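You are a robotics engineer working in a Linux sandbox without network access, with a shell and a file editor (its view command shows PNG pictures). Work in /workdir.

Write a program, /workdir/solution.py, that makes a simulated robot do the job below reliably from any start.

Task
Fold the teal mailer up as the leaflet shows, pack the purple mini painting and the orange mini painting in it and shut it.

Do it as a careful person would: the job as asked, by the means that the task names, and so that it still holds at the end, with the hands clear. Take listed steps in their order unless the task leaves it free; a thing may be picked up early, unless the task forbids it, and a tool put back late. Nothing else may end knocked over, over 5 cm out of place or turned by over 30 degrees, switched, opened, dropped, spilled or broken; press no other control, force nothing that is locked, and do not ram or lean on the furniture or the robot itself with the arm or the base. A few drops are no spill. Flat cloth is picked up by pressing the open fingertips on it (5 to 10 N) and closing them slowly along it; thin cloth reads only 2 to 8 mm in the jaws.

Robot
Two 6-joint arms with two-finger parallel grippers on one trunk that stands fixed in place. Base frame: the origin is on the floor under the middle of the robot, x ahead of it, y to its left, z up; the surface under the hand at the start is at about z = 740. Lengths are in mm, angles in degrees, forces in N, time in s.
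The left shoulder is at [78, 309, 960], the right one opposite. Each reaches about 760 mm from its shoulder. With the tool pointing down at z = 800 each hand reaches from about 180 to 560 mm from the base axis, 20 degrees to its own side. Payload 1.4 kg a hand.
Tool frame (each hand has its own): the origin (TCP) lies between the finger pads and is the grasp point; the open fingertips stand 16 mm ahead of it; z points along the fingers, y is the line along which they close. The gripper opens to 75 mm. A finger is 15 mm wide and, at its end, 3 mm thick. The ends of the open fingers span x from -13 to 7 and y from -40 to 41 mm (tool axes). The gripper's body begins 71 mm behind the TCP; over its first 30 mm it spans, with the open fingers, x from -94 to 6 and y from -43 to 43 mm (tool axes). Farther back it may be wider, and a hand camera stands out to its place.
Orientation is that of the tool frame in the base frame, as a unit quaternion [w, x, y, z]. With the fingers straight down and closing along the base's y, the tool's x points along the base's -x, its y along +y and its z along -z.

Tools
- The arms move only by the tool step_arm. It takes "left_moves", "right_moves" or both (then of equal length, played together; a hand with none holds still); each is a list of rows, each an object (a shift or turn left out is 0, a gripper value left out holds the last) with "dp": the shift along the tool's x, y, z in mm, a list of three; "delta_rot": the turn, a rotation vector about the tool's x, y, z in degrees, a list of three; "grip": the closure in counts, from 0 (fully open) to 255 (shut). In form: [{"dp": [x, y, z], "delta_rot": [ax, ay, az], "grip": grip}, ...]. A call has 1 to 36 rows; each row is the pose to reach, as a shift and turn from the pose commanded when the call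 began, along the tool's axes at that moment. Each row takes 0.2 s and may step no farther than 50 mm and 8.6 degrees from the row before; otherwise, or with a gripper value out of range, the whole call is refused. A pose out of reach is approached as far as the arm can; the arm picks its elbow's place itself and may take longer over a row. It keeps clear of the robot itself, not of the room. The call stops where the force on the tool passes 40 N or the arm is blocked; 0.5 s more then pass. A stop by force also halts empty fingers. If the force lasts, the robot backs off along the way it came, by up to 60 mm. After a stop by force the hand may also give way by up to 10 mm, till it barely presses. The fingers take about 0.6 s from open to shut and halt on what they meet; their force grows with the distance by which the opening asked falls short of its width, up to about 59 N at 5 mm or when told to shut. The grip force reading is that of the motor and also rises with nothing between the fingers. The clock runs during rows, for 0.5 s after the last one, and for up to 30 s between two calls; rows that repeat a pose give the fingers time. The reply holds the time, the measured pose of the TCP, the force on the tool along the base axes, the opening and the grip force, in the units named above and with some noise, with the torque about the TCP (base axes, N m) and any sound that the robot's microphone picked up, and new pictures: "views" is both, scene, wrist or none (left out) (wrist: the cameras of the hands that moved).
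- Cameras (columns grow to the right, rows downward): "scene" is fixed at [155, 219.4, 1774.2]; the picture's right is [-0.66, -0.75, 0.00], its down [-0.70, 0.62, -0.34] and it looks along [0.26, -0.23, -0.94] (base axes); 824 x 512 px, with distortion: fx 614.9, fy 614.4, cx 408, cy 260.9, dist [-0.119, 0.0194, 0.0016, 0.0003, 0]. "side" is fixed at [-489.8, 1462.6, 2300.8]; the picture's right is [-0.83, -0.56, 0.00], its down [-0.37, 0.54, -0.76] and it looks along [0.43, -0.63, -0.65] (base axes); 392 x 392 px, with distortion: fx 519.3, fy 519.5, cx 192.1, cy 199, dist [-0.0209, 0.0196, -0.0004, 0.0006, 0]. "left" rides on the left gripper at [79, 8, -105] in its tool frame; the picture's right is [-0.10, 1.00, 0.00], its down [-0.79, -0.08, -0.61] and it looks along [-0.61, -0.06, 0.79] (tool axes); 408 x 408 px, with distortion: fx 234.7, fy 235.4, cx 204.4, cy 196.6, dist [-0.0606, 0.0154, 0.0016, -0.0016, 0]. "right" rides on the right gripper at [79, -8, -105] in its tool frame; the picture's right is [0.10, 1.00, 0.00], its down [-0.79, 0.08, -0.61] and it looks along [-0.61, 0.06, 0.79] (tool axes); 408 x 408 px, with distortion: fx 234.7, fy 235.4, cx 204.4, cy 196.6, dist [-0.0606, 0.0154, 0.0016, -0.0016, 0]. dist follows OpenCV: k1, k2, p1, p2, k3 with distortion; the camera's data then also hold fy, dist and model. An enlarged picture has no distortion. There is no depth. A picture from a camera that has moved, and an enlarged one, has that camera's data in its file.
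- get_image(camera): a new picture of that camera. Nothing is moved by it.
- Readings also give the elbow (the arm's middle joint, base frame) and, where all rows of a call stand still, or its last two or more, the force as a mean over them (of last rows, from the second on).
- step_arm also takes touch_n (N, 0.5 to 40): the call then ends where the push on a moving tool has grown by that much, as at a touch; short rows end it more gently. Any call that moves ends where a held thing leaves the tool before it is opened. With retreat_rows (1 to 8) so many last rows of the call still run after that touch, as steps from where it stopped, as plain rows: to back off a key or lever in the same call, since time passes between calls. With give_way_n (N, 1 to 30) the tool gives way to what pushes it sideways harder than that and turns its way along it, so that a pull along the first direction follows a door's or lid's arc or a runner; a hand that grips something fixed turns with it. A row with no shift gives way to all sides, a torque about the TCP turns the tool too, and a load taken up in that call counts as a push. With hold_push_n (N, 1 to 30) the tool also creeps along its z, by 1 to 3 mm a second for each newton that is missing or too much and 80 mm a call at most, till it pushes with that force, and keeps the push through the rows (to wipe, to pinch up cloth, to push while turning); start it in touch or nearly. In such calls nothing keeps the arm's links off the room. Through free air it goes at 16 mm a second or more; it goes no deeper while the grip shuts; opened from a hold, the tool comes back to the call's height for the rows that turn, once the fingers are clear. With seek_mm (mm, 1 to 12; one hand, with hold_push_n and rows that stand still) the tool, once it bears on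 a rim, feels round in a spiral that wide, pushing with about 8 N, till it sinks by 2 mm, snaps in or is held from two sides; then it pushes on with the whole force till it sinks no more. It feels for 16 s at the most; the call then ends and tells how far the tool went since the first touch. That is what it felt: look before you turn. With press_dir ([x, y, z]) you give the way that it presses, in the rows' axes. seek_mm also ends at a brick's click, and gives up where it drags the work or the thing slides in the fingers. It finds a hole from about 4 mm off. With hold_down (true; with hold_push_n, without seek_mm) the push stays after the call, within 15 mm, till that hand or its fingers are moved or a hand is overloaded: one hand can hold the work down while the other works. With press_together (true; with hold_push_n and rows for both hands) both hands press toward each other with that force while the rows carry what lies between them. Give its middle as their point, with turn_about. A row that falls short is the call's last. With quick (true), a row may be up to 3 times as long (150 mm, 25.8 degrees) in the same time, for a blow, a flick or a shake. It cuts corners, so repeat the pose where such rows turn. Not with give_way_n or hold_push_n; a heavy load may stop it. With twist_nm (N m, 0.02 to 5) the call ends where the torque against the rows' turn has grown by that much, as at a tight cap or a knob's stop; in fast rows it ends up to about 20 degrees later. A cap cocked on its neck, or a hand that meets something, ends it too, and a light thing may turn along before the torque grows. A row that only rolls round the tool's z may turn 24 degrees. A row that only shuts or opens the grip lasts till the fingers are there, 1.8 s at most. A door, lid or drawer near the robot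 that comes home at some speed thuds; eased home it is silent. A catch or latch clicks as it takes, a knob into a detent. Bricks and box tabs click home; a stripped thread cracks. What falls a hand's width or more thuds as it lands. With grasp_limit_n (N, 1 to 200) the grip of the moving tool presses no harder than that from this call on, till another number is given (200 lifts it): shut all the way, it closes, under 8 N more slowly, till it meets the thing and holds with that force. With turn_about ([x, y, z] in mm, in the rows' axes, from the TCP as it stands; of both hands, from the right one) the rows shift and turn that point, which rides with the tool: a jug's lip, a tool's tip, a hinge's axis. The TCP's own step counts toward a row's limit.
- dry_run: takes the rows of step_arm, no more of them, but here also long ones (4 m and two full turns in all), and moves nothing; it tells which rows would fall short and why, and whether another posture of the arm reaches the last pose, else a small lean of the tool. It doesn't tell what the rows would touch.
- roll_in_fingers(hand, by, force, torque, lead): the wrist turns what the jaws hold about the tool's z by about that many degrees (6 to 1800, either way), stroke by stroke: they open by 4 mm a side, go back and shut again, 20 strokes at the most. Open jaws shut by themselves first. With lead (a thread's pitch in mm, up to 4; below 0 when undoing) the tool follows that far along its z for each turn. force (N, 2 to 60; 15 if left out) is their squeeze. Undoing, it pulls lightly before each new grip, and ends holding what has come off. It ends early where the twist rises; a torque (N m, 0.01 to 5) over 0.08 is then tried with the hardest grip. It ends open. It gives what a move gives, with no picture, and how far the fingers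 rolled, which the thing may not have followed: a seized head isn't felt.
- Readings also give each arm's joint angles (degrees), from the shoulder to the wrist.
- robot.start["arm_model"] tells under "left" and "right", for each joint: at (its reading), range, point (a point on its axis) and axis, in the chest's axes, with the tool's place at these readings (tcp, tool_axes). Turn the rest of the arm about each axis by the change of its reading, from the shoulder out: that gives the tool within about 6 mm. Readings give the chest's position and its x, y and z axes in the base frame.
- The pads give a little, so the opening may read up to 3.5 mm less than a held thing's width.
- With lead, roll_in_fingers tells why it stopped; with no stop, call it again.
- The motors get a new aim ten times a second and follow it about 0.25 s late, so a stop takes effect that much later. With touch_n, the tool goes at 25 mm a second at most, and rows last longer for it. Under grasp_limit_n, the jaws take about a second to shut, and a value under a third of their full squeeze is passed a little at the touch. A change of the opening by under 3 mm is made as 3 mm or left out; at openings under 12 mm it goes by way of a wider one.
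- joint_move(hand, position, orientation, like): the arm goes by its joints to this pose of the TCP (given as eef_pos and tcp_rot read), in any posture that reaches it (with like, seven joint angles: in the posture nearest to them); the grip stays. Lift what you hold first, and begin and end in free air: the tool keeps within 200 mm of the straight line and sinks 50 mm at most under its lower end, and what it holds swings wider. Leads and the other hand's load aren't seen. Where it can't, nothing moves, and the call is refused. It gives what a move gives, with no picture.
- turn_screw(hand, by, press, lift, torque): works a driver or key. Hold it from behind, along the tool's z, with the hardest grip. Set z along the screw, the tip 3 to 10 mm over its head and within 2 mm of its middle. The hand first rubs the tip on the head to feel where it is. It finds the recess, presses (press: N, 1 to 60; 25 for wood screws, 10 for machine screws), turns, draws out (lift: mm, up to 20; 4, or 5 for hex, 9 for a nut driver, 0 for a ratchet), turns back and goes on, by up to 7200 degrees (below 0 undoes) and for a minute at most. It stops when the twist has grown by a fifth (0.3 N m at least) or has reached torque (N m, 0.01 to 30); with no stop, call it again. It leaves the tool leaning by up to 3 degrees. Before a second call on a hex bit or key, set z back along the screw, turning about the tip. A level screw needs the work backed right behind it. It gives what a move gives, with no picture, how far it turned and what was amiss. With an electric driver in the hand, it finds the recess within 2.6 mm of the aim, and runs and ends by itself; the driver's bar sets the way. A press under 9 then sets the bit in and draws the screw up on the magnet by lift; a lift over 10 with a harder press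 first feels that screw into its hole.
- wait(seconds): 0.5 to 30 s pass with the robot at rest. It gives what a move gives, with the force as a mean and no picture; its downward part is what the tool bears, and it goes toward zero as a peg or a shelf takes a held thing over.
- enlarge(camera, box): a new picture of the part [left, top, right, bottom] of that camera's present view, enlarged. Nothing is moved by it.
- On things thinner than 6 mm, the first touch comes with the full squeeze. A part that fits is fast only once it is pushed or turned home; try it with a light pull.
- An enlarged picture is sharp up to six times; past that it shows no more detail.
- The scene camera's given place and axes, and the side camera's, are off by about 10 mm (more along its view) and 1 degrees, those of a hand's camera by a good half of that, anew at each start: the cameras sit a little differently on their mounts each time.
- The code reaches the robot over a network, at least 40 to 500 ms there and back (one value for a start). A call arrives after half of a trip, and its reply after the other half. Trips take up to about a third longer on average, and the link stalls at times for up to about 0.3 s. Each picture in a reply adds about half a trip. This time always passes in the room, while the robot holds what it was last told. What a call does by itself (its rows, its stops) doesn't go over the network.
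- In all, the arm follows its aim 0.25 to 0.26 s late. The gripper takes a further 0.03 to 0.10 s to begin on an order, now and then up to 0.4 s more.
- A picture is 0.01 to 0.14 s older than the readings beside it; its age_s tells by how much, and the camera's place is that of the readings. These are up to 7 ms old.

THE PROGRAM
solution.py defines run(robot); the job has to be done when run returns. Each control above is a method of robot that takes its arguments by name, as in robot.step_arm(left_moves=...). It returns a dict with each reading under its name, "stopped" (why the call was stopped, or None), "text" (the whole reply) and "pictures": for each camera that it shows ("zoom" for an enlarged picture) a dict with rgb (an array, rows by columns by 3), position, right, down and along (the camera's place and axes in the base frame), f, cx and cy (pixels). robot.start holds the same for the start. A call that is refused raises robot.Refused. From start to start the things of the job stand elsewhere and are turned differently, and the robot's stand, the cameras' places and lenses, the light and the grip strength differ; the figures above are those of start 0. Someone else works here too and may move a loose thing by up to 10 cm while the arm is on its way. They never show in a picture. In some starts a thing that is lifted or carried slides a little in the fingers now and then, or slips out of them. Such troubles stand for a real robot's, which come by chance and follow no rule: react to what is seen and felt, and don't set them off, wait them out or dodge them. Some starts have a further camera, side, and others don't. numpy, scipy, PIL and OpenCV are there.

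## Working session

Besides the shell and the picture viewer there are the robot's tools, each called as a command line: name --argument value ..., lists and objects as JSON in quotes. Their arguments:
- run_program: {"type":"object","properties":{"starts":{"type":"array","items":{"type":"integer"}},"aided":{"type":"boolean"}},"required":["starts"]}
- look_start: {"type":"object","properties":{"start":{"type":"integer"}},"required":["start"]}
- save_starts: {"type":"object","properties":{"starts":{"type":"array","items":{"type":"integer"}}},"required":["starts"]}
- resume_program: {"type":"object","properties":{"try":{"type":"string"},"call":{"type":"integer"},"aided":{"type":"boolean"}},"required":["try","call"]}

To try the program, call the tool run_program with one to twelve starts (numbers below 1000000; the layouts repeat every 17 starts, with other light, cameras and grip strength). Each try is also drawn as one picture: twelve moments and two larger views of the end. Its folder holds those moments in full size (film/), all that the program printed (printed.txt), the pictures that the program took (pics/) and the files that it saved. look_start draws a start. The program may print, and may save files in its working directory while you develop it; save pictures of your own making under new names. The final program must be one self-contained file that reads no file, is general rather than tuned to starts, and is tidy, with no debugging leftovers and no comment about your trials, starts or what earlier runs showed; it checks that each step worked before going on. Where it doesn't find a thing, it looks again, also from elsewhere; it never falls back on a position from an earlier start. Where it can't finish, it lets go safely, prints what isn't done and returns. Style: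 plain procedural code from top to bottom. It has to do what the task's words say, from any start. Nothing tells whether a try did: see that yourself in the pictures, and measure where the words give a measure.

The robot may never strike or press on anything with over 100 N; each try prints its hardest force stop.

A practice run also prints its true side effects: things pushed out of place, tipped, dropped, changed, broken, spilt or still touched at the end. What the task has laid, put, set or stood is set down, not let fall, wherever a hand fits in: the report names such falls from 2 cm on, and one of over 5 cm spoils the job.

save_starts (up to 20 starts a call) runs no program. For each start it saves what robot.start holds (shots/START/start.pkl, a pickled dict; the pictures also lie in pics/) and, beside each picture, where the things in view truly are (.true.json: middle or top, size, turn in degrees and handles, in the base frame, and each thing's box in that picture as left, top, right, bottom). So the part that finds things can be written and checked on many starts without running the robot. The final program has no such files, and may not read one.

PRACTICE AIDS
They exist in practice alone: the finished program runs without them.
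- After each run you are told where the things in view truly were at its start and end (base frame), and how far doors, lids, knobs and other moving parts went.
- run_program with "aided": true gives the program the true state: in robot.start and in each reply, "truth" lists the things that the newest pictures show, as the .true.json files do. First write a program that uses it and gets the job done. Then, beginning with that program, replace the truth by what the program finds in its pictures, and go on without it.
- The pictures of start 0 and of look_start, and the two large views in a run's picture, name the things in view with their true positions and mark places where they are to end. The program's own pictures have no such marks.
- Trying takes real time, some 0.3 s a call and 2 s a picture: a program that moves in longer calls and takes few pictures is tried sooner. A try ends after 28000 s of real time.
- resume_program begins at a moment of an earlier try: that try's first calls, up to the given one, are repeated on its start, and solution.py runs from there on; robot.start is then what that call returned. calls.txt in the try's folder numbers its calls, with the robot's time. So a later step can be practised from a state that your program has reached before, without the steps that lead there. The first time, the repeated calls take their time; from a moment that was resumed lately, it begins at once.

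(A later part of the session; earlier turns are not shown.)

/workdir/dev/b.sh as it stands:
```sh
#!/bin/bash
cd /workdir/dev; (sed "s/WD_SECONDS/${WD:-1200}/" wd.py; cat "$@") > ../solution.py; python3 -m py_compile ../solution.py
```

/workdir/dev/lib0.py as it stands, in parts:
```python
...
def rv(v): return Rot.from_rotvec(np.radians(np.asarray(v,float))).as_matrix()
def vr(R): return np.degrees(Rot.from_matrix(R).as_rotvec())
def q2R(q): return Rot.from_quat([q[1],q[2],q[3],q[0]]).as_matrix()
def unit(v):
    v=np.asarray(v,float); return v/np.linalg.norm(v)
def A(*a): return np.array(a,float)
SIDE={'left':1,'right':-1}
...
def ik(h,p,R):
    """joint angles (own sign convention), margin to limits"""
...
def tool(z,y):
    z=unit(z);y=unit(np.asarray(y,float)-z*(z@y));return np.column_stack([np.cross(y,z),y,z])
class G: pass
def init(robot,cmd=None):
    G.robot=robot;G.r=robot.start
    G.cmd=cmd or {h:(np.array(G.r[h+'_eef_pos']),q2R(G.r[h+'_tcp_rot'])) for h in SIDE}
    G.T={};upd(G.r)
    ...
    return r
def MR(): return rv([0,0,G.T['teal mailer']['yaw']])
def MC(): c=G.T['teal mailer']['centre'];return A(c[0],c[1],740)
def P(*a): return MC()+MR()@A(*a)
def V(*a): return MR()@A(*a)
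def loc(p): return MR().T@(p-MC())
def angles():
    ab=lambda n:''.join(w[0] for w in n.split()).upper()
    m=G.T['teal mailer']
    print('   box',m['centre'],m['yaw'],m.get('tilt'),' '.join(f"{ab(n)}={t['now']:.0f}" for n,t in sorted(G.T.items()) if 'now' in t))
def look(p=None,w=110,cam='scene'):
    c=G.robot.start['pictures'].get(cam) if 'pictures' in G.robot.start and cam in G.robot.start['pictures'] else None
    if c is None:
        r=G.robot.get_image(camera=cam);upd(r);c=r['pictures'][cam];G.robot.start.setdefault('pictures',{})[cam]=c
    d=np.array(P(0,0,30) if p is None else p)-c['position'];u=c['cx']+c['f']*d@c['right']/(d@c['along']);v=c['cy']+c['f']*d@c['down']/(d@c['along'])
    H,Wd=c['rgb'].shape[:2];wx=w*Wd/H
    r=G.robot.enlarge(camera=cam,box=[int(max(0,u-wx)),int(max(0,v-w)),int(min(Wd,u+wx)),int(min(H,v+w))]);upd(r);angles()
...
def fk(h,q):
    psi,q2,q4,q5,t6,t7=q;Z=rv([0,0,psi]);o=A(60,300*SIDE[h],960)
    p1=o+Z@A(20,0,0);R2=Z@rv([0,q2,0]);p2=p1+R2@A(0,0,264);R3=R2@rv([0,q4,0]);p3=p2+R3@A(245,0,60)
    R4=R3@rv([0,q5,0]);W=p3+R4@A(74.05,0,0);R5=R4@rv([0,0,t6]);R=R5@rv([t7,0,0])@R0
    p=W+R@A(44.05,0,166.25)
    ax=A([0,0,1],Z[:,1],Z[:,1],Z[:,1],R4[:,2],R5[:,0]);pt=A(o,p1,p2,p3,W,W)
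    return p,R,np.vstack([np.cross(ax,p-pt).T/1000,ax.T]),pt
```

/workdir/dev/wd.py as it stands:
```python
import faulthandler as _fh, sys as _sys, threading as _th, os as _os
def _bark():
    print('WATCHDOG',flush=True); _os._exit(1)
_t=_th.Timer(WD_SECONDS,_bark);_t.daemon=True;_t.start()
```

View /workdir/pics/m.png

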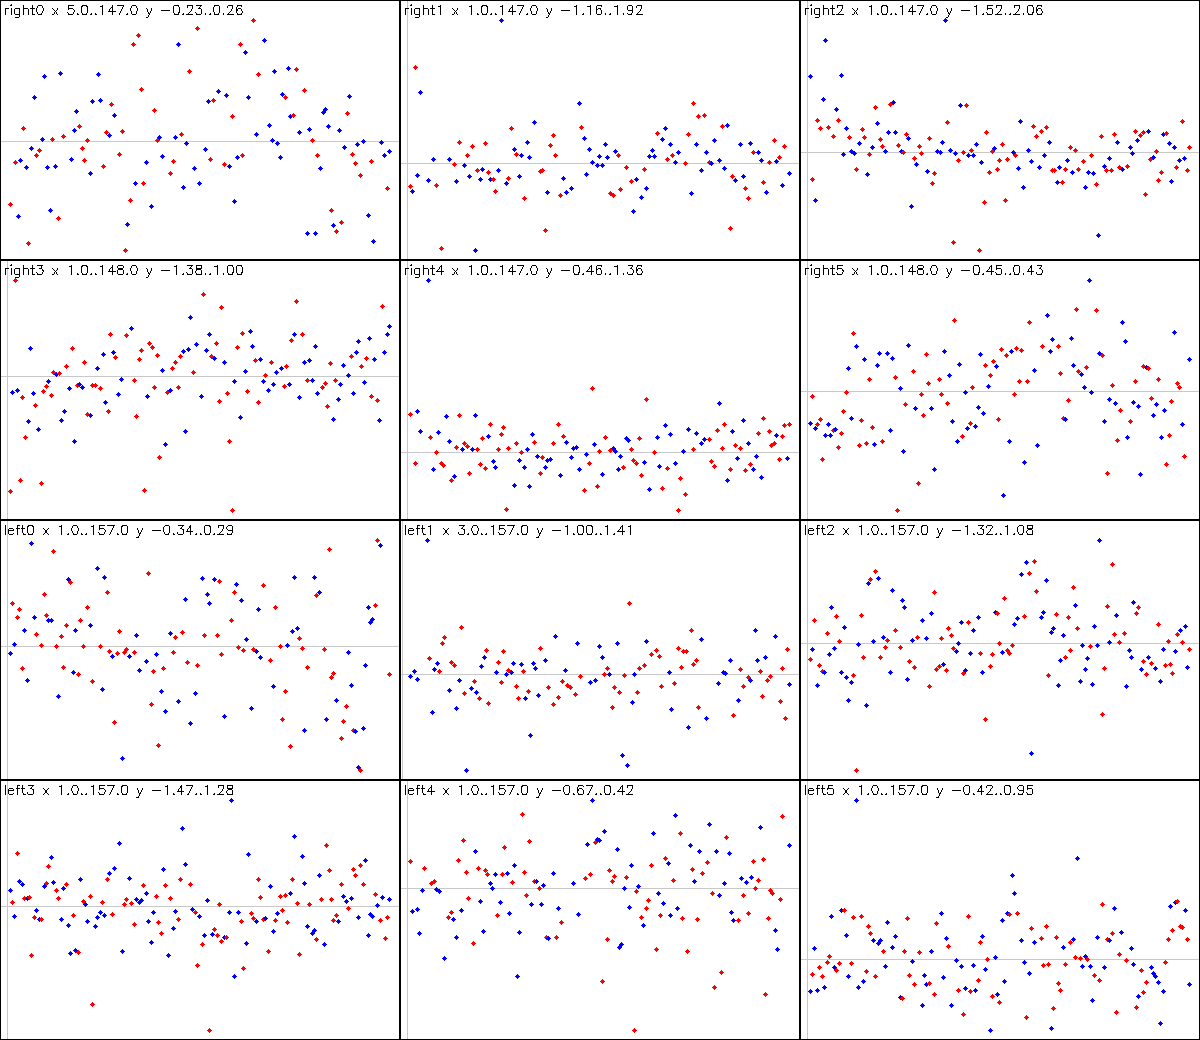

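```bash
cd /workdir/dev; python3 - <<'E'
s=open('lib0.py').read()
a=s.index('def init(');b=s.index('def MR()')
new='''DELTA=A(.25,.85,.58,.52,.57,.38)
def init(robot):
    G.robot=robot;G.r=robot.start;G.T={};G.n=0
    G.cmd={h:meas(h) for h in SIDE};G.des=dict(G.cmd);G.off={h:np.zeros(6) for h in SIDE};G.bias={h:np.zeros(6) for h in SIDE}
    G.tip={h:A(2,0,16) for h in SIDE};G.cam=robot.start.get('pictures',{}).get('scene')
    upd(G.r)
def save(name):
    pickle.dump((G.cmd,G.des,G.off,G.bias,G.tip,G.T,{k:v for k,v in G.cam.items()}),open('st_%s.pkl'%name,'wb'));print('== saved',name,'t',G.r['clock'])
def upd(r):
    if 'clock' in r and 'left_eef_pos' in r: G.r=r
    for t in r.get('truth',[]) or []: G.T[t['name'].replace('teal mailer ','')]=t
def meas(h): return np.array(G.r[h+'_eef_pos']),q2R(G.r[h+'_tcp_rot'])
def tipof(h,pose=None):
    p,R=pose or meas(h);return p+R@G.tip[h]
def send(rows,**k):
    N=len(next(iter(rows.values())))
    for a in range(0,N,36):
        args={}
        for h in rows:
            p0,Ra=G.cmd[h];L=[]
            for q,g in rows[h][a:a+36]:
                p,R=fk(h,q)[:2]
                d=dict(dp=(Ra.T@(p-p0)).tolist(),delta_rot=vr(Ra.T@R).tolist())
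                if g is not None:d['grip']=int(g)
                L.append(d)
            args[h+'_moves']=L;G.cmd[h]=(p,R)
        kk=dict(k)
        if a+36<N: kk.pop('views',None)
        r=G.robot.step_arm(**args,**kk);upd(r);G.n+=1
        if r['stopped']: print('  STOP',r['stopped'])
        for l in r['text'].split('\\n'):
            if not l.startswith(('left','right','chest','clock','truth')) and l.strip(): print('  >>',l[:200])
    return r
def report(hs):
    print(f"t{G.r['clock']:.0f}",*[f"{h[0]} {loc(tipof(h))} e{MR().T@(tipof(h)-tipof(h,G.des[h]))} o{G.r[h+'_opening']:.0f}" for h in hs])
def move(left=None,right=None,step=22,turn=5,hold=0,quiet=False,**k):
    """waypoints (tip,R[,grip]) per hand"""
    paths={h:(w if isinstance(w,list) else [w]) for h,w in(('left',left),('right',right)) if w is not None}
    n=max(len(w) for w in paths.values())
    rows={h:[] for h in paths};worst={h:99 for h in paths}
    for i in range(n):
        W={h:paths[h][min(i,len(paths[h])-1)] for h in paths}
        m=max(1,max(int(np.ceil(max(np.linalg.norm(W[h][0]-tipof(h,G.des[h]))/step,np.linalg.norm(vr(G.des[h][1].T@W[h][1]))/turn))) for h in paths))
        for h in paths:
            p0=tipof(h,G.des[h]);Ra=G.des[h][1];dr=vr(Ra.T@W[h][1]);qp=ik(h,*G.des[h])[0]
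            for j in range(1,m+1):
                R=Ra@rv(dr*j/m);p=p0+(W[h][0]-p0)*j/m-R@G.tip[h];q,mg=ik(h,p,R);worst[h]=min(worst[h],mg)
                if mg<0: raise RuntimeError(f'limit {h} {q} {mg} at {loc(p)}')
                G.off[h]=np.clip(G.off[h]+6*(q-qp),-DELTA,DELTA);qp=q
                rows[h].append((q+G.off[h]+G.bias[h],W[h][2] if len(W[h])>2 else None))
            G.des[h]=(p,R)
    for h in paths:
        rows[h]+=[rows[h][-1]]*hold
        if worst[h]<2: print('  !! LIMIT',h,round(worst[h],1))
    r=send(rows,**k)
    if not quiet: report(paths)
    return r
def settle(*hs,n=3,tol=.9):
    for i in range(n):
        rows={}
        for h in hs:
            if np.linalg.norm(tipof(h)-tipof(h,G.des[h]))<tol: continue
            qm=ik(h,*meas(h))[0];q=ik(h,*G.des[h])[0];e=q-qm;u=q+G.off[h]+G.bias[h]-qm;d=np.sign(e)
            o=np.where(abs(e)>.07,d*np.maximum(d*u,.75*DELTA),u-e)
            G.off[h]=np.clip(o,-DELTA,DELTA);G.bias[h]=o-G.off[h];rows[h]=[(q+o,None)]
        if not rows: break
        send(rows)
    report(hs)
'''
s=s[:a]+new+s[b:]
a=s.index('def look(');b=s.index('def fk(')
s=s[:a]+'''def look(p=None,w=90):
    c=G.cam
    d=np.array(P(0,0,30) if p is None else p)-c['position'];u=c['cx']+c['f']*d@c['right']/(d@c['along']);v=c['cy']+c['f']*d@c['down']/(d@c['along'])
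    H,Wd=c['rgb'].shape[:2];wx=w*Wd/H
    r=G.robot.enlarge(camera='scene',box=[int(max(0,u-wx)),int(max(0,v-w)),int(min(Wd,u+wx)),int(min(H,v+w))]);upd(r);angles()
def snap(*cams):
    for c in cams: upd(G.robot.get_image(camera=c))
    angles()
Dn=A(0,0,-1)
def lean(o,t): return Dn*np.cos(np.radians(t))-unit(o)*np.sin(np.radians(t))
'''+s[b:]
s=s.replace("""' '.join(f"{ab(n)}={t['now']:.0f}" for n,t in sorted(G.T.items()) if 'now' in t))""","""' '.join(f"{ab(n)}={t['now']:.0f}" for n,t in sorted(G.T.items()) if abs(t.get('now',0))>.6))""")
open('lib0.py','w').write(s)
E
cat > e3.py <<'E'
def run(robot):
    init(robot)
    RL=tool(lean(V(-1,0,0),25),A(0.5,1,0))
    RR=tool(lean(V(1,0,0),20),V(-1,0,0))
    G.tip['right']=A(2,-37.5,16)
    move(left=(P(0,0,60),RL,255),right=(P(235,0,60),RR,0))
    move(left=(P(0,0,15),RL),right=(P(235,0,15),RR));settle('left','right')
    move(left=(P(0,0,-10),RL),right=(P(235,0,-2),RR),step=5)
    snap('right')
    for x in (228,221,214,207):
        move(right=(P(x,0,-1),RR),step=4)
    snap('right')
    for x,z in ((207,3),(207,7),(206,12),(200,20),(190,25),(170,30)):
        move(right=(P(x,0,z),RR),step=3)
        snap('right')
    look(P(120,0,0))
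E
./b.sh lib0.py e3.py
```

```text
(no output)
```

run_program --starts '[0]' --aided true

```text
start 0: the program ran to its end; ended at 27 s after 25 calls; force stops 0; side effects: gift box is still touched; gift box right inner is still touched; picture: runs/007_start0/film.png
truly, at the start (base frame, mm): teal mailer middle [412.0, 61.0, 741.0], turned -79.0 degrees; purple mini painting middle [296.0, -256.0, 749.0], turned 50.0 degrees; teal mailer inside top [416.0, 62.0, 743.0], turned -79.0 degrees; orange mini painting middle [457.0, -276.0, 749.0], turned -26.0 degrees; teal mailer right inner wall middle [448.0, -125.0, 741.0], turned to 0.0 degrees (shut 90.0, open 0.0); teal mailer right front ear middle [348.0, -64.0, 741.0], turned to -0.0 degrees (shut 90.0, open 0.0); teal mailer right wall top middle [442.0, -91.0, 741.0], turned to 0.0 degrees (shut 90.0, open 0.0); teal mailer right outer wall middle [435.0, -57.0, 741.0], turned to -0.0 degrees (shut 90.0, open 0.0); teal mailer left inner wall middle [376.0, 246.0, 741.0], turned to 0.0 degrees (shut 90.0, open 0.0); teal mailer right back ear middle [518.0, -30.0, 741.0], turned to 0.0 degrees (shut 90.0, open 0.0); teal mailer front wall middle [326.0, 44.0, 741.0], turned to 0.0 degrees (shut 90.0, open 0.0); teal mailer left wall top middle [382.0, 213.0, 741.0], turned to 0.0 degrees (shut 90.0, open 0.0); teal mailer left outer wall middle [389.0, 179.0, 741.0], turned to -0.0 degrees (shut 90.0, open 0.0); teal mailer back wall middle [498.0, 78.0, 741.0], turned to -0.0 degrees (shut 90.0, open 0.0); teal mailer left back ear middle [476.0, 185.0, 741.0], turned to 0.0 degrees (shut 90.0, open 0.0); teal mailer right lid wing middle [603.0, -4.0, 741.0], turned to 0.0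 degrees (shut 90.0, open 0.0)
truly, at the end (base frame, mm): teal mailer middle [412.0, 61.0, 741.0], turned -79.0 degrees; purple mini painting middle [296.0, -256.0, 749.0], turned 50.0 degrees; teal mailer inside top [416.0, 62.0, 743.0], turned -79.0 degrees; orange mini painting middle [457.0, -276.0, 749.0], turned -26.0 degrees; teal mailer right inner wall middle [448.0, -123.0, 754.0], turned to 8.6 degrees (shut 90.0, open 0.0); teal mailer right wall top middle [442.0, -91.0, 744.0], turned to 8.6 degrees (shut 90.0, open 0.0); teal mailer right outer wall middle [435.0, -57.0, 742.0], turned to 1.5 degrees (shut 90.0, open 0.0); teal mailer front wall middle [326.0, 44.0, 742.0], turned to 0.0 degrees (shut 90.0, open 0.0); teal mailer back wall middle [499.0, 78.0, 741.0], turned to -0.0 degrees (shut 90.0, open 0.0); teal mailer left outer wall middle [389.0, 179.0, 741.0], turned to 0.0 degrees (shut 90.0, open 0.0); teal mailer right back ear middle [518.0, -30.0, 742.0], turned to 0.0 degrees (shut 90.0, open 0.0); teal mailer right front ear middle [348.0, -64.0, 742.0], turned to 0.0 degrees (shut 90.0, open 0.0); teal mailer left front ear middle [306.0, 152.0, 742.0], turned to 0.0 degrees (shut 90.0, open 0.0); teal mailer left back ear middle [476.0, 185.0, 742.0], turned to 0.0 degrees (shut 90.0, open 0.0); teal mailer left wall top middle [382.0, 213.0, 741.0], turned to -0.0 degrees (shut 90.0, open 0.0); teal mailer lid middle [583.0, 94.0, 741.0], turned to -0.0 degrees (shut 90.0, open 0.0)
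truly, parts that move: teal mailer right inner wall turns from 90 (shut) to 0 (open) degrees: 0 at the start, 0 to 8.6 on the way, 8.6 at the end; teal mailer right front ear turns from 90 (shut) to 0 (open) degrees: -0 at the start, -0 to -0 on the way, 0 at the end; teal mailer right wall top turns from 90 (shut) to 0 (open) degrees: 0 at the start, 0 to 8.6 on the way, 8.6 at the end; teal mailer right outer wall turns from 90 (shut) to 0 (open) degrees: -0 at the start, -0 to 3.9 on the way, 1.5 at the end; teal mailer left inner wall turns from 90 (shut) to 0 (open) degrees: 0 at the start, 0 to 0 on the way, 0 at the end; teal mailer right back ear turns from 90 (shut) to 0 (open) degrees: 0 at the start, 0 to 0 on the way, 0 at the end; teal mailer front wall turns from 90 (shut) to 0 (open) degrees: 0 at the start, 0 to 0 on the way, 0 at the end; teal mailer left wall top turns from 90 (shut) to 0 (open) degrees: 0 at the start, 0 to 0 on the way, -0 at the end
t5 l [ 0.9  0.6 58.6] e[ 0.9  0.6 -1.4] o0 r [236.3  -1.   58.9] e[ 1.3 -1.  -1.1] o75
t6 l [-0.6 -2.2 14.5] e[-0.6 -2.2 -0.5] o0 r [235.   -0.8  14.9] e[ 0.  -0.8 -0.1] o75
t9 l [-1.4  0.1 14.4] e[-1.4  0.1 -0.6] o0 r [235.4  -0.6  14.8] e[ 0.4 -0.6 -0.2] o75
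t11 l [-1.8 -2.2  3.6] e[-1.8 -2.2 13.6] o0 r [236.   -0.7   0.1] e[ 1.  -0.7  2.1] o75
   box [412.0, 61.0, 741.0] -79.0 0 
t12 r [228.4  -0.4   0.8] e[ 0.4 -0.4  1.8] o75
t13 r [222.1  -1.2   0.9] e[ 1.1 -1.2  1.9] o75
t14 r [216.2  -1.9   0.6] e[ 2.2 -1.9  1.6] o75
t16 r [215.5  -1.5   0.6] e[ 8.5 -1.5  1.6] o75
   box [412.0, 61.0, 741.0] -79.0 0 
t17 r [215.6  -1.6   1.8] e[ 8.6 -1.6 -1.2] o75
   box [412.0, 61.0, 741.0] -79.0 0 
t19 r [215.6  -1.8   2.2] e[ 8.6 -1.8 -4.8] o75
   box [412.0, 61.0, 741.0] -79.0 0 ROW=1
t20 r [215.5  -1.8   6.9] e[ 9.5 -1.8 -5.1] o75
   box [412.0, 61.0, 741.0] -79.0 0 ROW=2
t22 r [214.5  -1.7  15.1] e[14.5 -1.7 -4.9] o75
   box [412.0, 61.0, 741.0] -79.0 0 RIW=2 ROW=4 RWT=2
t24 r [213.1  -1.5  19.9] e[23.1 -1.5 -5.1] o75
   box [412.0, 61.0, 741.0] -79.0 0 RIW=4 ROW=4 RWT=4
t26 r [210.   -1.2  23.8] e[40.  -1.2 -6.2] o75
   box [412.0, 61.0, 741.0] -79.0 0 RIW=8 ROW=2 RWT=8
   box [412.0, 61.0, 741.0] -79.0 0 RIW=9 ROW=2 RWT=9
```

```bash
cd /workdir/dev; cat > e4.py <<'E'
def run(robot):
    init(robot)
    RL=tool(lean(V(-1,0,0),35),V(-1,0,0))
    o=V(0,-1,0)
    RR=tool(lean(o,20),o)
    if ik('right',P(45,-130,30),RR)[1]<0: RR=tool(lean(o,20),-o)
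    G.tip['right']=A(2,37.5*np.sign(RR[:,1]@o),16)
    def arc(a,r,n=0): a=np.radians(a);return P(45,-56.5-r*np.cos(a)-n*np.sin(a),1.5+r*np.sin(a)-n*np.cos(a))
    move(left=(P(-55,20,60),RL,255),right=(P(45,-135,60),RR,0))
    move(left=(P(-55,20,15),RL),right=(P(45,-135,15),RR));settle('left','right')
    move(left=(P(-55,20,-10),RL),right=(P(45,-135,-2),RR),step=5)
    for y in (-125,-118,-111,-105):
        move(right=(P(45,y,-1),RR),step=4)
    snap('right')
    for a in (10,20,30,45):
        move(right=(arc(a,63-15),RR),step=3)
        snap('right')
    move(right=(arc(45,85),RR),step=5);snap('right')
    robot.wait(seconds=3);snap('right')
    move(right=(P(45,-135,3),RR,255),step=10)
    G.tip['right']=A(2,0,16)
    RR=tool(lean(o,40),RR[:,1])
    move(right=(P(45,-135,3),RR),step=10)
    move(right=(P(45,-105,3),RR),step=5);snap('right')
    for top in (60,90,110,130,150):
        move(right=[(arc(a,45,4),RR) for a in np.arange(20,top+1,10)],step=8);snap('right')
        move(right=[(arc(a,45,4),RR) for a in np.arange(top,10,-10)],step=8);snap('right')
    robot.wait(seconds=10);snap('right')
    look(P(0,-50,0))
E
./b.sh lib0.py e4.py
```

```text
(no output)
```

run_program --starts '[0]' --aided true

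```text
start 0: the program ran to its end; ended at 79 s after 50 calls; force stops 0; side effects: gift box is still touched; picture: runs/008_start0/film.png
truly, at the start (base frame, mm): teal mailer middle [412.0, 61.0, 741.0], turned -79.0 degrees; purple mini painting middle [296.0, -256.0, 749.0], turned 50.0 degrees; teal mailer inside top [416.0, 62.0, 743.0], turned -79.0 degrees; orange mini painting middle [457.0, -276.0, 749.0], turned -26.0 degrees; teal mailer right inner wall middle [448.0, -125.0, 741.0], turned to 0.0 degrees (shut 90.0, open 0.0); teal mailer right front ear middle [348.0, -64.0, 741.0], turned to -0.0 degrees (shut 90.0, open 0.0); teal mailer right wall top middle [442.0, -91.0, 741.0], turned to 0.0 degrees (shut 90.0, open 0.0); teal mailer right outer wall middle [435.0, -57.0, 741.0], turned to -0.0 degrees (shut 90.0, open 0.0); teal mailer left inner wall middle [376.0, 246.0, 741.0], turned to 0.0 degrees (shut 90.0, open 0.0); teal mailer right back ear middle [518.0, -30.0, 741.0], turned to 0.0 degrees (shut 90.0, open 0.0); teal mailer front wall middle [326.0, 44.0, 741.0], turned to 0.0 degrees (shut 90.0, open 0.0); teal mailer left wall top middle [382.0, 213.0, 741.0], turned to 0.0 degrees (shut 90.0, open 0.0); teal mailer left outer wall middle [389.0, 179.0, 741.0], turned to -0.0 degrees (shut 90.0, open 0.0); teal mailer back wall middle [498.0, 78.0, 741.0], turned to -0.0 degrees (shut 90.0, open 0.0); teal mailer left back ear middle [476.0, 185.0, 741.0], turned to 0.0 degrees (shut 90.0, open 0.0); teal mailer right lid wing middle [603.0, -4.0, 741.0], turned to 0.0 degrees (shut 90.0, open 0.0)
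truly, at the end (base frame, mm): teal mailer middle [430.0, 56.0, 741.0], turned -70.0 degrees; purple mini painting middle [296.0, -256.0, 749.0], turned 50.0 degrees; teal mailer inside top [433.0, 57.0, 743.0], turned -70.0 degrees; orange mini painting middle [457.0, -276.0, 749.0], turned -26.0 degrees; teal mailer front wall middle [347.0, 25.0, 742.0], turned to 0.0 degrees (shut 90.0, open 0.0); teal mailer left outer wall middle [388.0, 168.0, 742.0], turned to 0.0 degrees (shut 90.0, open 0.0); teal mailer right front ear middle [387.0, -77.0, 742.0], turned to 0.0 degrees (shut 90.0, open 0.0); teal mailer left back ear middle [472.0, 189.0, 742.0], turned to 0.0 degrees (shut 90.0, open 0.0); teal mailer left wall top middle [375.0, 201.0, 742.0], turned to -0.0 degrees (shut 90.0, open 0.0); teal mailer back wall middle [512.0, 87.0, 741.0], turned to 0.0 degrees (shut 90.0, open 0.0); teal mailer left front ear middle [310.0, 129.0, 742.0], turned to 0.0 degrees (shut 90.0, open 0.0); teal mailer left inner wall middle [364.0, 233.0, 742.0], turned to -0.0 degrees (shut 90.0, open 0.0); teal mailer right outer wall middle [471.0, -56.0, 742.0], turned to 0.0 degrees (shut 90.0, open 0.0); teal mailer right wall top middle [484.0, -89.0, 742.0], turned to -0.0 degrees (shut 90.0, open 0.0); teal mailer left lid wing middle [558.0, 211.0, 742.0], turned to 0.0 degrees (shut 90.0, open 0.0); teal mailer lid middle [593.0, 117.0, 741.0], turned to 0.0 degrees (shut 90.0, open 0.0)
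truly, parts that move: teal mailer right inner wall turns from 90 (shut) to 0 (open) degrees: 0 at the start, 0 to 0 on the way, 0 at the end; teal mailer right front ear turns from 90 (shut) to 0 (open) degrees: -0 at the start, -0 to -0 on the way, 0 at the end; teal mailer right wall top turns from 90 (shut) to 0 (open) degrees: 0 at the start, 0 to 0 on the way, -0 at the end; teal mailer right outer wall turns from 90 (shut) to 0 (open) degrees: -0 at the start, -0 to -0 on the way, 0 at the end; teal mailer left inner wall turns from 90 (shut) to 0 (open) degrees: 0 at the start, 0 to 0 on the way, -0 at the end; teal mailer right back ear turns from 90 (shut) to 0 (open) degrees: 0 at the start, 0 to 0 on the way, 0 at the end; teal mailer front wall turns from 90 (shut) to 0 (open) degrees: 0 at the start, 0 to 0 on the way, 0 at the end; teal mailer left wall top turns from 90 (shut) to 0 (open) degrees: 0 at the start, 0 to 0 on the way, -0 at the end
t5 l [-55.6  19.2  58.2] e[-0.6 -0.8 -1.8] o0 r [  47.4 -136.3   59.7] e[ 2.4 -1.3 -0.3] o75
t6 l [-56.2  18.2  14.1] e[-1.2 -1.8 -0.9] o0 r [  45.3 -136.2   14.8] e[ 0.3 -1.2 -0.2] o75
t9 l [-54.8  20.2  15.8] e[0.2 0.2 0.8] o0 r [  44.1 -134.6   15.5] e[-0.9  0.4  0.5] o75
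t11 l [-55.4  19.1   2.7] e[ 1.5 -1.3 12.7] o0 r [  44.2 -136.     2.2] e[ 1.1 -1.4  4.2] o75
t12 r [  45.5 -134.4    2.2] e[ 0.5 -9.4  3.2] o75
t13 r [  45.8 -133.9    1.8] e[  0.8 -15.9   2.8] o75
t14 r [  45.9 -133.7    1.9] e[  0.9 -22.7   2.9] o75
t16 r [  46.1 -133.1    1.9] e[  1.1 -28.1   2.9] o75
   box [412.0, 59.0, 741.0] -79.0 0 
t18 r [  45.6 -114.4    7.1] e[ 1.8 -9.8 -2.8] o75
   box [413.0, 58.0, 741.0] -79.0 0 
t19 r [  42.3 -107.1   14.1] e[-2.7 -5.5 -3.8] o75
   box [413.0, 58.0, 741.0] -79.0 0 
t21 r [  42.6 -101.6   22.7] e[-2.4 -3.6 -2.8] o75
   box [413.0, 58.0, 741.0] -79.0 0 
t23 r [ 41.6 -93.   33.7] e[-3.4 -2.5 -1.7] o75
   box [413.0, 58.0, 741.0] -79.0 0 
t26 r [  45.1 -117.3   61.1] e[ 0.1 -0.7 -0.5] o75
   box [413.0, 58.0, 741.0] -79.0 0 
   box [413.0, 58.0, 741.0] -79.0 0 
t32 r [  47.4 -136.3    1.9] e[ 2.4 -1.3 -1.1] o0
t34 r [  44.9 -128.9    5.1] e[-0.1  6.1  2.1] o0
t36 r [  35.5 -120.     2.7] e[-1.8 -8.2 -0.3] o0
   box [418.0, 57.0, 741.0] -76.0 0 
t38 r [ 32.4 -88.4  34.8] e[ 1.3  9.3 -3.6] o0
   box [430.0, 56.0, 741.0] -70.0 0 
t41 r [ 46.9 -95.4   9.3] e[ 1.9  4.7 -3.8] o0
   box [430.0, 56.0, 741.0] -70.0 0 
t44 r [ 46.4 -52.6  40.2] e[ 1.4  7.9 -6.3] o0
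   box [430.0, 56.0, 741.0] -70.0 0 
t46 r [ 47.7 -96.   10.6] e[ 2.7  4.1 -2.5] o0
   box [430.0, 56.0, 741.0] -70.0 0 
t49 r [ 46.6 -36.1  39.4] e[ 1.6  8.8 -5.8] o0
   box [430.0, 56.0, 741.0] -70.0 0 
t52 r [ 47.8 -96.    9.1] e[ 2.8  4.2 -4. ] o0
   box [430.0, 56.0, 741.0] -70.0 0 
t56 r [ 45.2 -23.7  30.7] e[ 0.2  6.9 -7.9] o0
   box [430.0, 56.0, 741.0] -70.0 0 
t60 r [ 47.2 -95.2   9.9] e[ 2.2  4.9 -3.2] o0
   box [430.0, 56.0, 741.0] -70.0 0 
t63 r [ 46.4 -15.   19.6] e[ 1.4  4.5 -7.9] o0
   box [430.0, 56.0, 741.0] -70.0 0 
t67 r [ 47.8 -96.5   9.6] e[ 2.8  3.6 -3.6] o0
   box [430.0, 56.0, 741.0] -70.0 0 
   box [430.0, 56.0, 741.0] -70.0 0 
   box [430.0, 56.0, 741.0] -70.0 0
```

```bash
cd /workdir/dev; cat > e5.py <<'E'
def run(robot):
    init(robot)
    rng=np.random.default_rng(0);log=[]
    D=np.diag([-1.,1,-1])
    for ly in (0,):
        pr=A(380,-190,740);pl=A(330,380,740)
        move(left=(pl+A(0,0,20),D,255),right=(pr+A(0,0,20),D,255))
        move(left=(pl-A(0,0,22),D),right=(pr-A(0,0,22),D),step=5)
        for i in range(50):
            rows={h:[(ik(h,*G.des[h])[0]+rng.uniform(-1,1,6)*A(1.2,1.2,1.2,2,2.5,2.5),None)]*4 for h in SIDE}
            r=send(rows)
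            log.append((dict(G.cmd),r))
        move(left=(pl+A(0,0,20),D),right=(pr+A(0,0,20),D))
    pickle.dump(log,open('k.pkl','wb'))
    print(r['text'])
E
./b.sh lib0.py e5.py
```

```text
(no output)
```

run_program --starts '[0]' --aided true

```text
start 0: the program ran to its end; ended at 83 s after 53 calls; force stops 0; side effects: none; picture: runs/009_start0/film.png
truly, at the start (base frame, mm): teal mailer middle [412.0, 61.0, 741.0], turned -79.0 degrees; purple mini painting middle [296.0, -256.0, 749.0], turned 50.0 degrees; teal mailer inside top [416.0, 62.0, 743.0], turned -79.0 degrees; orange mini painting middle [457.0, -276.0, 749.0], turned -26.0 degrees; teal mailer right inner wall middle [448.0, -125.0, 741.0], turned to 0.0 degrees (shut 90.0, open 0.0); teal mailer right front ear middle [348.0, -64.0, 741.0], turned to -0.0 degrees (shut 90.0, open 0.0); teal mailer right wall top middle [442.0, -91.0, 741.0], turned to 0.0 degrees (shut 90.0, open 0.0); teal mailer right outer wall middle [435.0, -57.0, 741.0], turned to -0.0 degrees (shut 90.0, open 0.0); teal mailer left inner wall middle [376.0, 246.0, 741.0], turned to 0.0 degrees (shut 90.0, open 0.0); teal mailer right back ear middle [518.0, -30.0, 741.0], turned to 0.0 degrees (shut 90.0, open 0.0); teal mailer front wall middle [326.0, 44.0, 741.0], turned to 0.0 degrees (shut 90.0, open 0.0); teal mailer left wall top middle [382.0, 213.0, 741.0], turned to 0.0 degrees (shut 90.0, open 0.0); teal mailer left outer wall middle [389.0, 179.0, 741.0], turned to -0.0 degrees (shut 90.0, open 0.0); teal mailer back wall middle [498.0, 78.0, 741.0], turned to -0.0 degrees (shut 90.0, open 0.0); teal mailer left back ear middle [476.0, 185.0, 741.0], turned to 0.0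 degrees (shut 90.0, open 0.0); teal mailer right lid wing middle [603.0, -4.0, 741.0], turned to 0.0 degrees (shut 90.0, open 0.0)
truly, at the end (base frame, mm): teal mailer middle [412.0, 61.0, 741.0], turned -79.0 degrees; purple mini painting middle [296.0, -256.0, 749.0], turned 50.0 degrees; teal mailer inside top [416.0, 62.0, 743.0], turned -79.0 degrees; orange mini painting middle [457.0, -276.0, 749.0], turned -26.0 degrees; teal mailer right inner wall middle [448.0, -125.0, 741.0], turned to 0.0 degrees (shut 90.0, open 0.0); teal mailer right wall top middle [442.0, -91.0, 741.0], turned to 0.0 degrees (shut 90.0, open 0.0); teal mailer right front ear middle [348.0, -64.0, 741.0], turned to -0.0 degrees (shut 90.0, open 0.0); teal mailer left inner wall middle [376.0, 246.0, 741.0], turned to 0.0 degrees (shut 90.0, open 0.0); teal mailer right outer wall middle [435.0, -57.0, 741.0], turned to -0.0 degrees (shut 90.0, open 0.0); teal mailer left wall top middle [382.0, 213.0, 741.0], turned to 0.0 degrees (shut 90.0, open 0.0); teal mailer left outer wall middle [389.0, 179.0, 741.0], turned to -0.0 degrees (shut 90.0, open 0.0); teal mailer right back ear middle [518.0, -30.0, 741.0], turned to 0.0 degrees (shut 90.0, open 0.0); teal mailer left front ear middle [306.0, 152.0, 741.0], turned to -0.0 degrees (shut 90.0, open 0.0); teal mailer left back ear middle [476.0, 185.0, 741.0], turned to 0.0 degrees (shut 90.0, open 0.0); teal mailer front wall middle [326.0, 44.0, 741.0], turned to 0.0 degrees (shut 90.0, open 0.0); teal mailer right lid wing middle [603.0, -4.0, 741.0], turned to 0.0 degrees (shut 90.0, open 0.0)
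truly, parts that move: teal mailer right inner wall turns from 90 (shut) to 0 (open) degrees: 0 at the start, 0 to 0 on the way, 0 at the end; teal mailer right front ear turns from 90 (shut) to 0 (open) degrees: -0 at the start, -0 to -0 on the way, -0 at the end; teal mailer right wall top turns from 90 (shut) to 0 (open) degrees: 0 at the start, 0 to 0 on the way, 0 at the end; teal mailer right outer wall turns from 90 (shut) to 0 (open) degrees: -0 at the start, -0 to -0 on the way, -0 at the end; teal mailer left inner wall turns from 90 (shut) to 0 (open) degrees: 0 at the start, 0 to 0 on the way, 0 at the end; teal mailer right back ear turns from 90 (shut) to 0 (open) degrees: 0 at the start, 0 to 0 on the way, 0 at the end; teal mailer front wall turns from 90 (shut) to 0 (open) degrees: 0 at the start, 0 to 0 on the way, 0 at the end; teal mailer left wall top turns from 90 (shut) to 0 (open) degrees: 0 at the start, 0 to 0 on the way, 0 at the end
t3 l [-329.2  -21.    19.7] e[-0.4 -1.4 -0.3] o0 r [241.3 -83.1  18.5] e[ 1.  -3.8 -1.5] o0
t5 l [-328.8  -21.6   -2. ] e[ 0.  -1.9 20. ] o0 r [241.  -81.8  -2.2] e[ 0.7 -2.5 19.8] o0
t83 l [-325.7  -20.9   20.3] e[ 3.1 -1.3  0.3] o0 r [243.6 -79.7  20.2] e[ 3.3 -0.4  0.2] o0
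clock: 82.1
left_eef_pos: [330.2, 380.0, 754.5]
left_tcp_rot: [-0.008, 0.002, 1.0, 0.01]
left_contact_force: [1.6, 0.7, 16.9]
left_mean force: [2.0, 0.83, 16.76]
left_ft_torque: [-0.13, -0.08, 0.07]
left_opening: 0.0
left_grip_force: 43.1
left_joint angles: [-13.5, 32.1, 0.0, 120.4, 28.1, 91.4, -13.8]
left_elbow: [215.8, 337.9, 1184.0]
right_eef_pos: [380.3, -188.9, 754.5]
right_tcp_rot: [-0.01, -0.012, 1.0, 0.01]
right_contact_force: [1.9, -1.3, 13.2]
right_mean force: [1.68, -2.54, 12.89]
right_ft_torque: [0.03, -0.04, -0.02]
right_opening: 0.0
right_grip_force: 43.2
right_joint angles: [16.5, 41.1, 0.0, 103.6, 36.1, 88.7, 15.2]
right_elbow: [244.9, -245.0, 1159.0]
left joints allow a turn about the tool's z of: [110.0, -140.0]
right joints allow a turn about the tool's z of: [100.0, -140.0]
chest position: [-0.4, -0.3, 960.0]
chest axes: [[1.0, 0.0, 0.0004], [0.0, 1.0, 0.0002], [-0.0004, -0.0002, 1.0]]
```

```bash
cd /workdir/dev; cat > stiff2.py <<'E'
exec(open('lib0.py').read())
import glob
np.set_printoptions(precision=2)
log=pickle.load(open(sorted(glob.glob('../runs/*/k.pkl'))[-1],'rb'))
for h in SIDE:
    E=[];T=[];T2=[]
    for cmd,r in log:
        qm=ik(h,np.array(r[h+'_eef_pos']),q2R(r[h+'_tcp_rot']))[0];J=fk(h,qm)[2];F=np.array(r.get(h+'_mean force',r[h+'_contact_force']))
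        E.append(np.radians(ik(h,*cmd[h])[0]-qm));T.append(-J.T@np.r_[r[h+'_contact_force'],r[h+'_ft_torque']]);T2.append(-J.T@np.r_[F,np.cross(q2R(r[h+'_tcp_rot'])@A(.002,0,.016),F)])
    E=np.array(E)
    for TT in (np.array(T),np.array(T2)):
      print(h,[(np.polyfit(E[:,j],TT[:,j],1).round(1).tolist(),np.corrcoef(E[:,j],TT[:,j])[0,1].round(2).item()) for j in range(6)])
    print(np.degrees(E).mean(0),np.degrees(E).std(0),np.mean(T,0))
E
python3 stiff2.py
```

```text
left [([59.6, -0.0], 0.88), ([50.0, 1.5], 0.58), ([83.1, -0.0], 0.86), ([8.3, -0.2], 0.31), ([8.6, -0.0], 0.68), ([5.2, 0.0], 0.77)]
left [([48.4, 0.0], 0.84), ([49.5, 1.3], 0.51), ([97.3, -0.5], 0.89), ([6.9, -0.4], 0.23), ([6.8, -0.0], 0.5), ([1.9, 0.0], 0.36)]
[ 0.19  3.16  1.19 -5.13 -0.27  0.09] [0.37 0.55 0.58 1.06 1.08 0.72] [ 0.19  4.22  1.7  -0.89 -0.05  0.03]
right [([61.2, 0.0], 0.93), ([54.1, 1.1], 0.54), ([92.5, -0.0], 0.91), ([6.8, -0.2], 0.23), ([8.9, 0.0], 0.75), ([7.8, 0.0], 0.81)]
right [([60.3, -0.0], 0.94), ([53.5, 1.0], 0.49), ([103.3, -0.3], 0.92), ([8.9, -0.2], 0.24), ([10.8, -0.0], 0.76), ([3.9, 0.0], 0.45)]
[ 0.17  2.8   0.9  -4.06 -0.35  0.11] [0.46 0.56 0.64 1.06 1.06 0.53] [ 0.2   3.71  1.45 -0.7  -0.04  0.02]
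```

```bash
cd /workdir/dev; python3 - <<'E'
s=open('lib0.py').read()
a=s.index('def move(');b=s.index('def settle(')
new='''KP=A(80,80,80,10,10,10)*np.pi/180
def jtip(h,q):
    p,R,J,_=fk(h,q);return J[:3]+np.cross(J[3:].T,R@G.tip[h]/1000).T
def wp(p,R,g=None,F=(0,0,0)): return (np.array(p,float),R,g,np.array(F,float))
def move(left=None,right=None,step=22,turn=5,hold=0,quiet=False,**k):
    """waypoints (tip,R[,grip[,force]]) per hand"""
    paths={h:[wp(*x) for x in (w if isinstance(w,list) else [w])] for h,w in(('left',left),('right',right)) if w is not None}
    n=max(len(w) for w in paths.values())
    rows={h:[] for h in paths};worst={h:99 for h in paths}
    for i in range(n):
        W={h:paths[h][min(i,len(paths[h])-1)] for h in paths}
        m=max(1,max(int(np.ceil(max(np.linalg.norm(W[h][0]-tipof(h,G.des[h]))/step,np.linalg.norm(vr(G.des[h][1].T@W[h][1]))/turn,np.linalg.norm(W[h][3]-G.F[h])/1.5))) for h in paths))
        for h in paths:
            p0=tipof(h,G.des[h]);Ra=G.des[h][1];dr=vr(Ra.T@W[h][1]);qp=ik(h,*G.des[h])[0];F0=G.F[h]
            for j in range(1,m+1):
                R=Ra@rv(dr*j/m);p=p0+(W[h][0]-p0)*j/m-R@G.tip[h];q,mg=ik(h,p,R);worst[h]=min(worst[h],mg)
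                if mg<0: raise RuntimeError(f'limit {h} {q} {mg} at {loc(p)}')
                G.off[h]=np.clip(G.off[h]+6*(q-qp),-DELTA,DELTA);qp=q
                G.F[h]=F0+(W[h][3]-F0)*j/m
                rows[h].append((q+G.off[h]+G.bias[h]+jtip(h,q).T@G.F[h]/KP,W[h][2]))
            G.des[h]=(p,R)
    for h in paths:
        rows[h]+=[rows[h][-1]]*hold
        if worst[h]<2: print('  !! LIMIT',h,round(worst[h],1))
    r=send(rows,**k)
    if not quiet: report(paths)
    return r
def force(h):
    qm=ik(h,*meas(h))[0];u=ik(h,*G.cmd[h])[0]-qm-G.off[h]-G.bias[h];w=1/(DELTA*KP)
    return np.linalg.lstsq(jtip(h,qm).T*w[:,None],u*KP*w,rcond=None)[0]
'''
s=s[:a]+new+s[b:]
s=s.replace("G.tip={h:","G.F={h:np.zeros(3) for h in SIDE};G.tip={h:").replace(""" o{G.r[h+'_opening']:.0f}\"""",""" F{MR().T@force(h)} o{G.r[h+'_opening']:.0f}\"""")
s=s.replace("G.T[t['name'].replace('teal mailer ','')]=t","G.T[t['name'].replace('teal mailer ','')]=t")
s=s.replace("def MR(): return rv([0,0,G.T['teal mailer']['yaw']])","def anchor(): G.M=dict(G.T['teal mailer'])\ndef MR(): return rv([0,0,G.M['yaw']])").replace("def MC(): c=G.T['teal mailer']['centre']","def MC(): c=G.M['centre']").replace("    upd(G.r)\n","    upd(G.r);anchor()\n")
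open('lib0.py','w').write(s)
E
cat > e4.py <<'E'
def run(robot):
    init(robot)
    RL=tool(lean(V(-1,0,0),35),V(-1,0,0))
    o=V(0,-1,0);X=30
    RR=tool(lean(o,20),o)
    if ik('right',P(45,-130,30),RR)[1]<0: RR=tool(lean(o,20),-o)
    G.tip['right']=A(2,37.5*np.sign(RR[:,1]@o),16)
    def arc(a,r,n=0): a=np.radians(a);return P(X,-56.5-r*np.cos(a)-n*np.sin(a),1.5+r*np.sin(a)-n*np.cos(a))
    def inw(a): return unit(arc(a,0)-arc(a,1))
    move(left=(P(-45,20,60),RL,255),right=(P(X,-126,60),RR,0))
    move(left=(P(-45,20,10),RL),right=(P(X,-126,8),RR));settle('left','right')
    move(left=(P(-45,20,2),RL,None,(0,0,-8)),right=(P(X,-126,0),RR,None,(0,0,-1.5)),step=3)
    z0=loc(tipof('right'))[2]
    move(right=(P(X,-126,z0+.7),RR),step=3)
    move(right=(P(X,-117,z0+.7),RR),step=2)
    move(right=(P(X,-117,z0+.7),RR,None,-o*2.5),step=2)
    snap('right')
    for a in (10,20,30,45):
        move(right=(arc(a,61),RR,None,inw(a)*2.5),step=3)
        snap('right')
    move(right=(arc(45,85),RR),step=5);snap('right')
    robot.wait(seconds=3);snap('right')
    move(right=(P(X,-135,5),RR,255),step=10)
    G.tip['right']=A(2,0,16)
    RR=tool(lean(o,40),RR[:,1])
    move(right=(P(X,-135,5),RR),step=10)
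    move(right=(P(X,-110,5),RR),step=5);snap('right')
    for top in (60,90,110,130,150):
        move(right=[(arc(a,50,4),RR) for a in np.arange(20,top+1,10)],step=8);snap('right')
        move(right=[(arc(a,50,4),RR) for a in np.arange(top,10,-10)],step=8,quiet=True);snap('right')
    robot.wait(seconds=10);snap('right')
    look(P(0,-50,0))
E
./b.sh lib0.py e4.py
```

```text
(no output)
```

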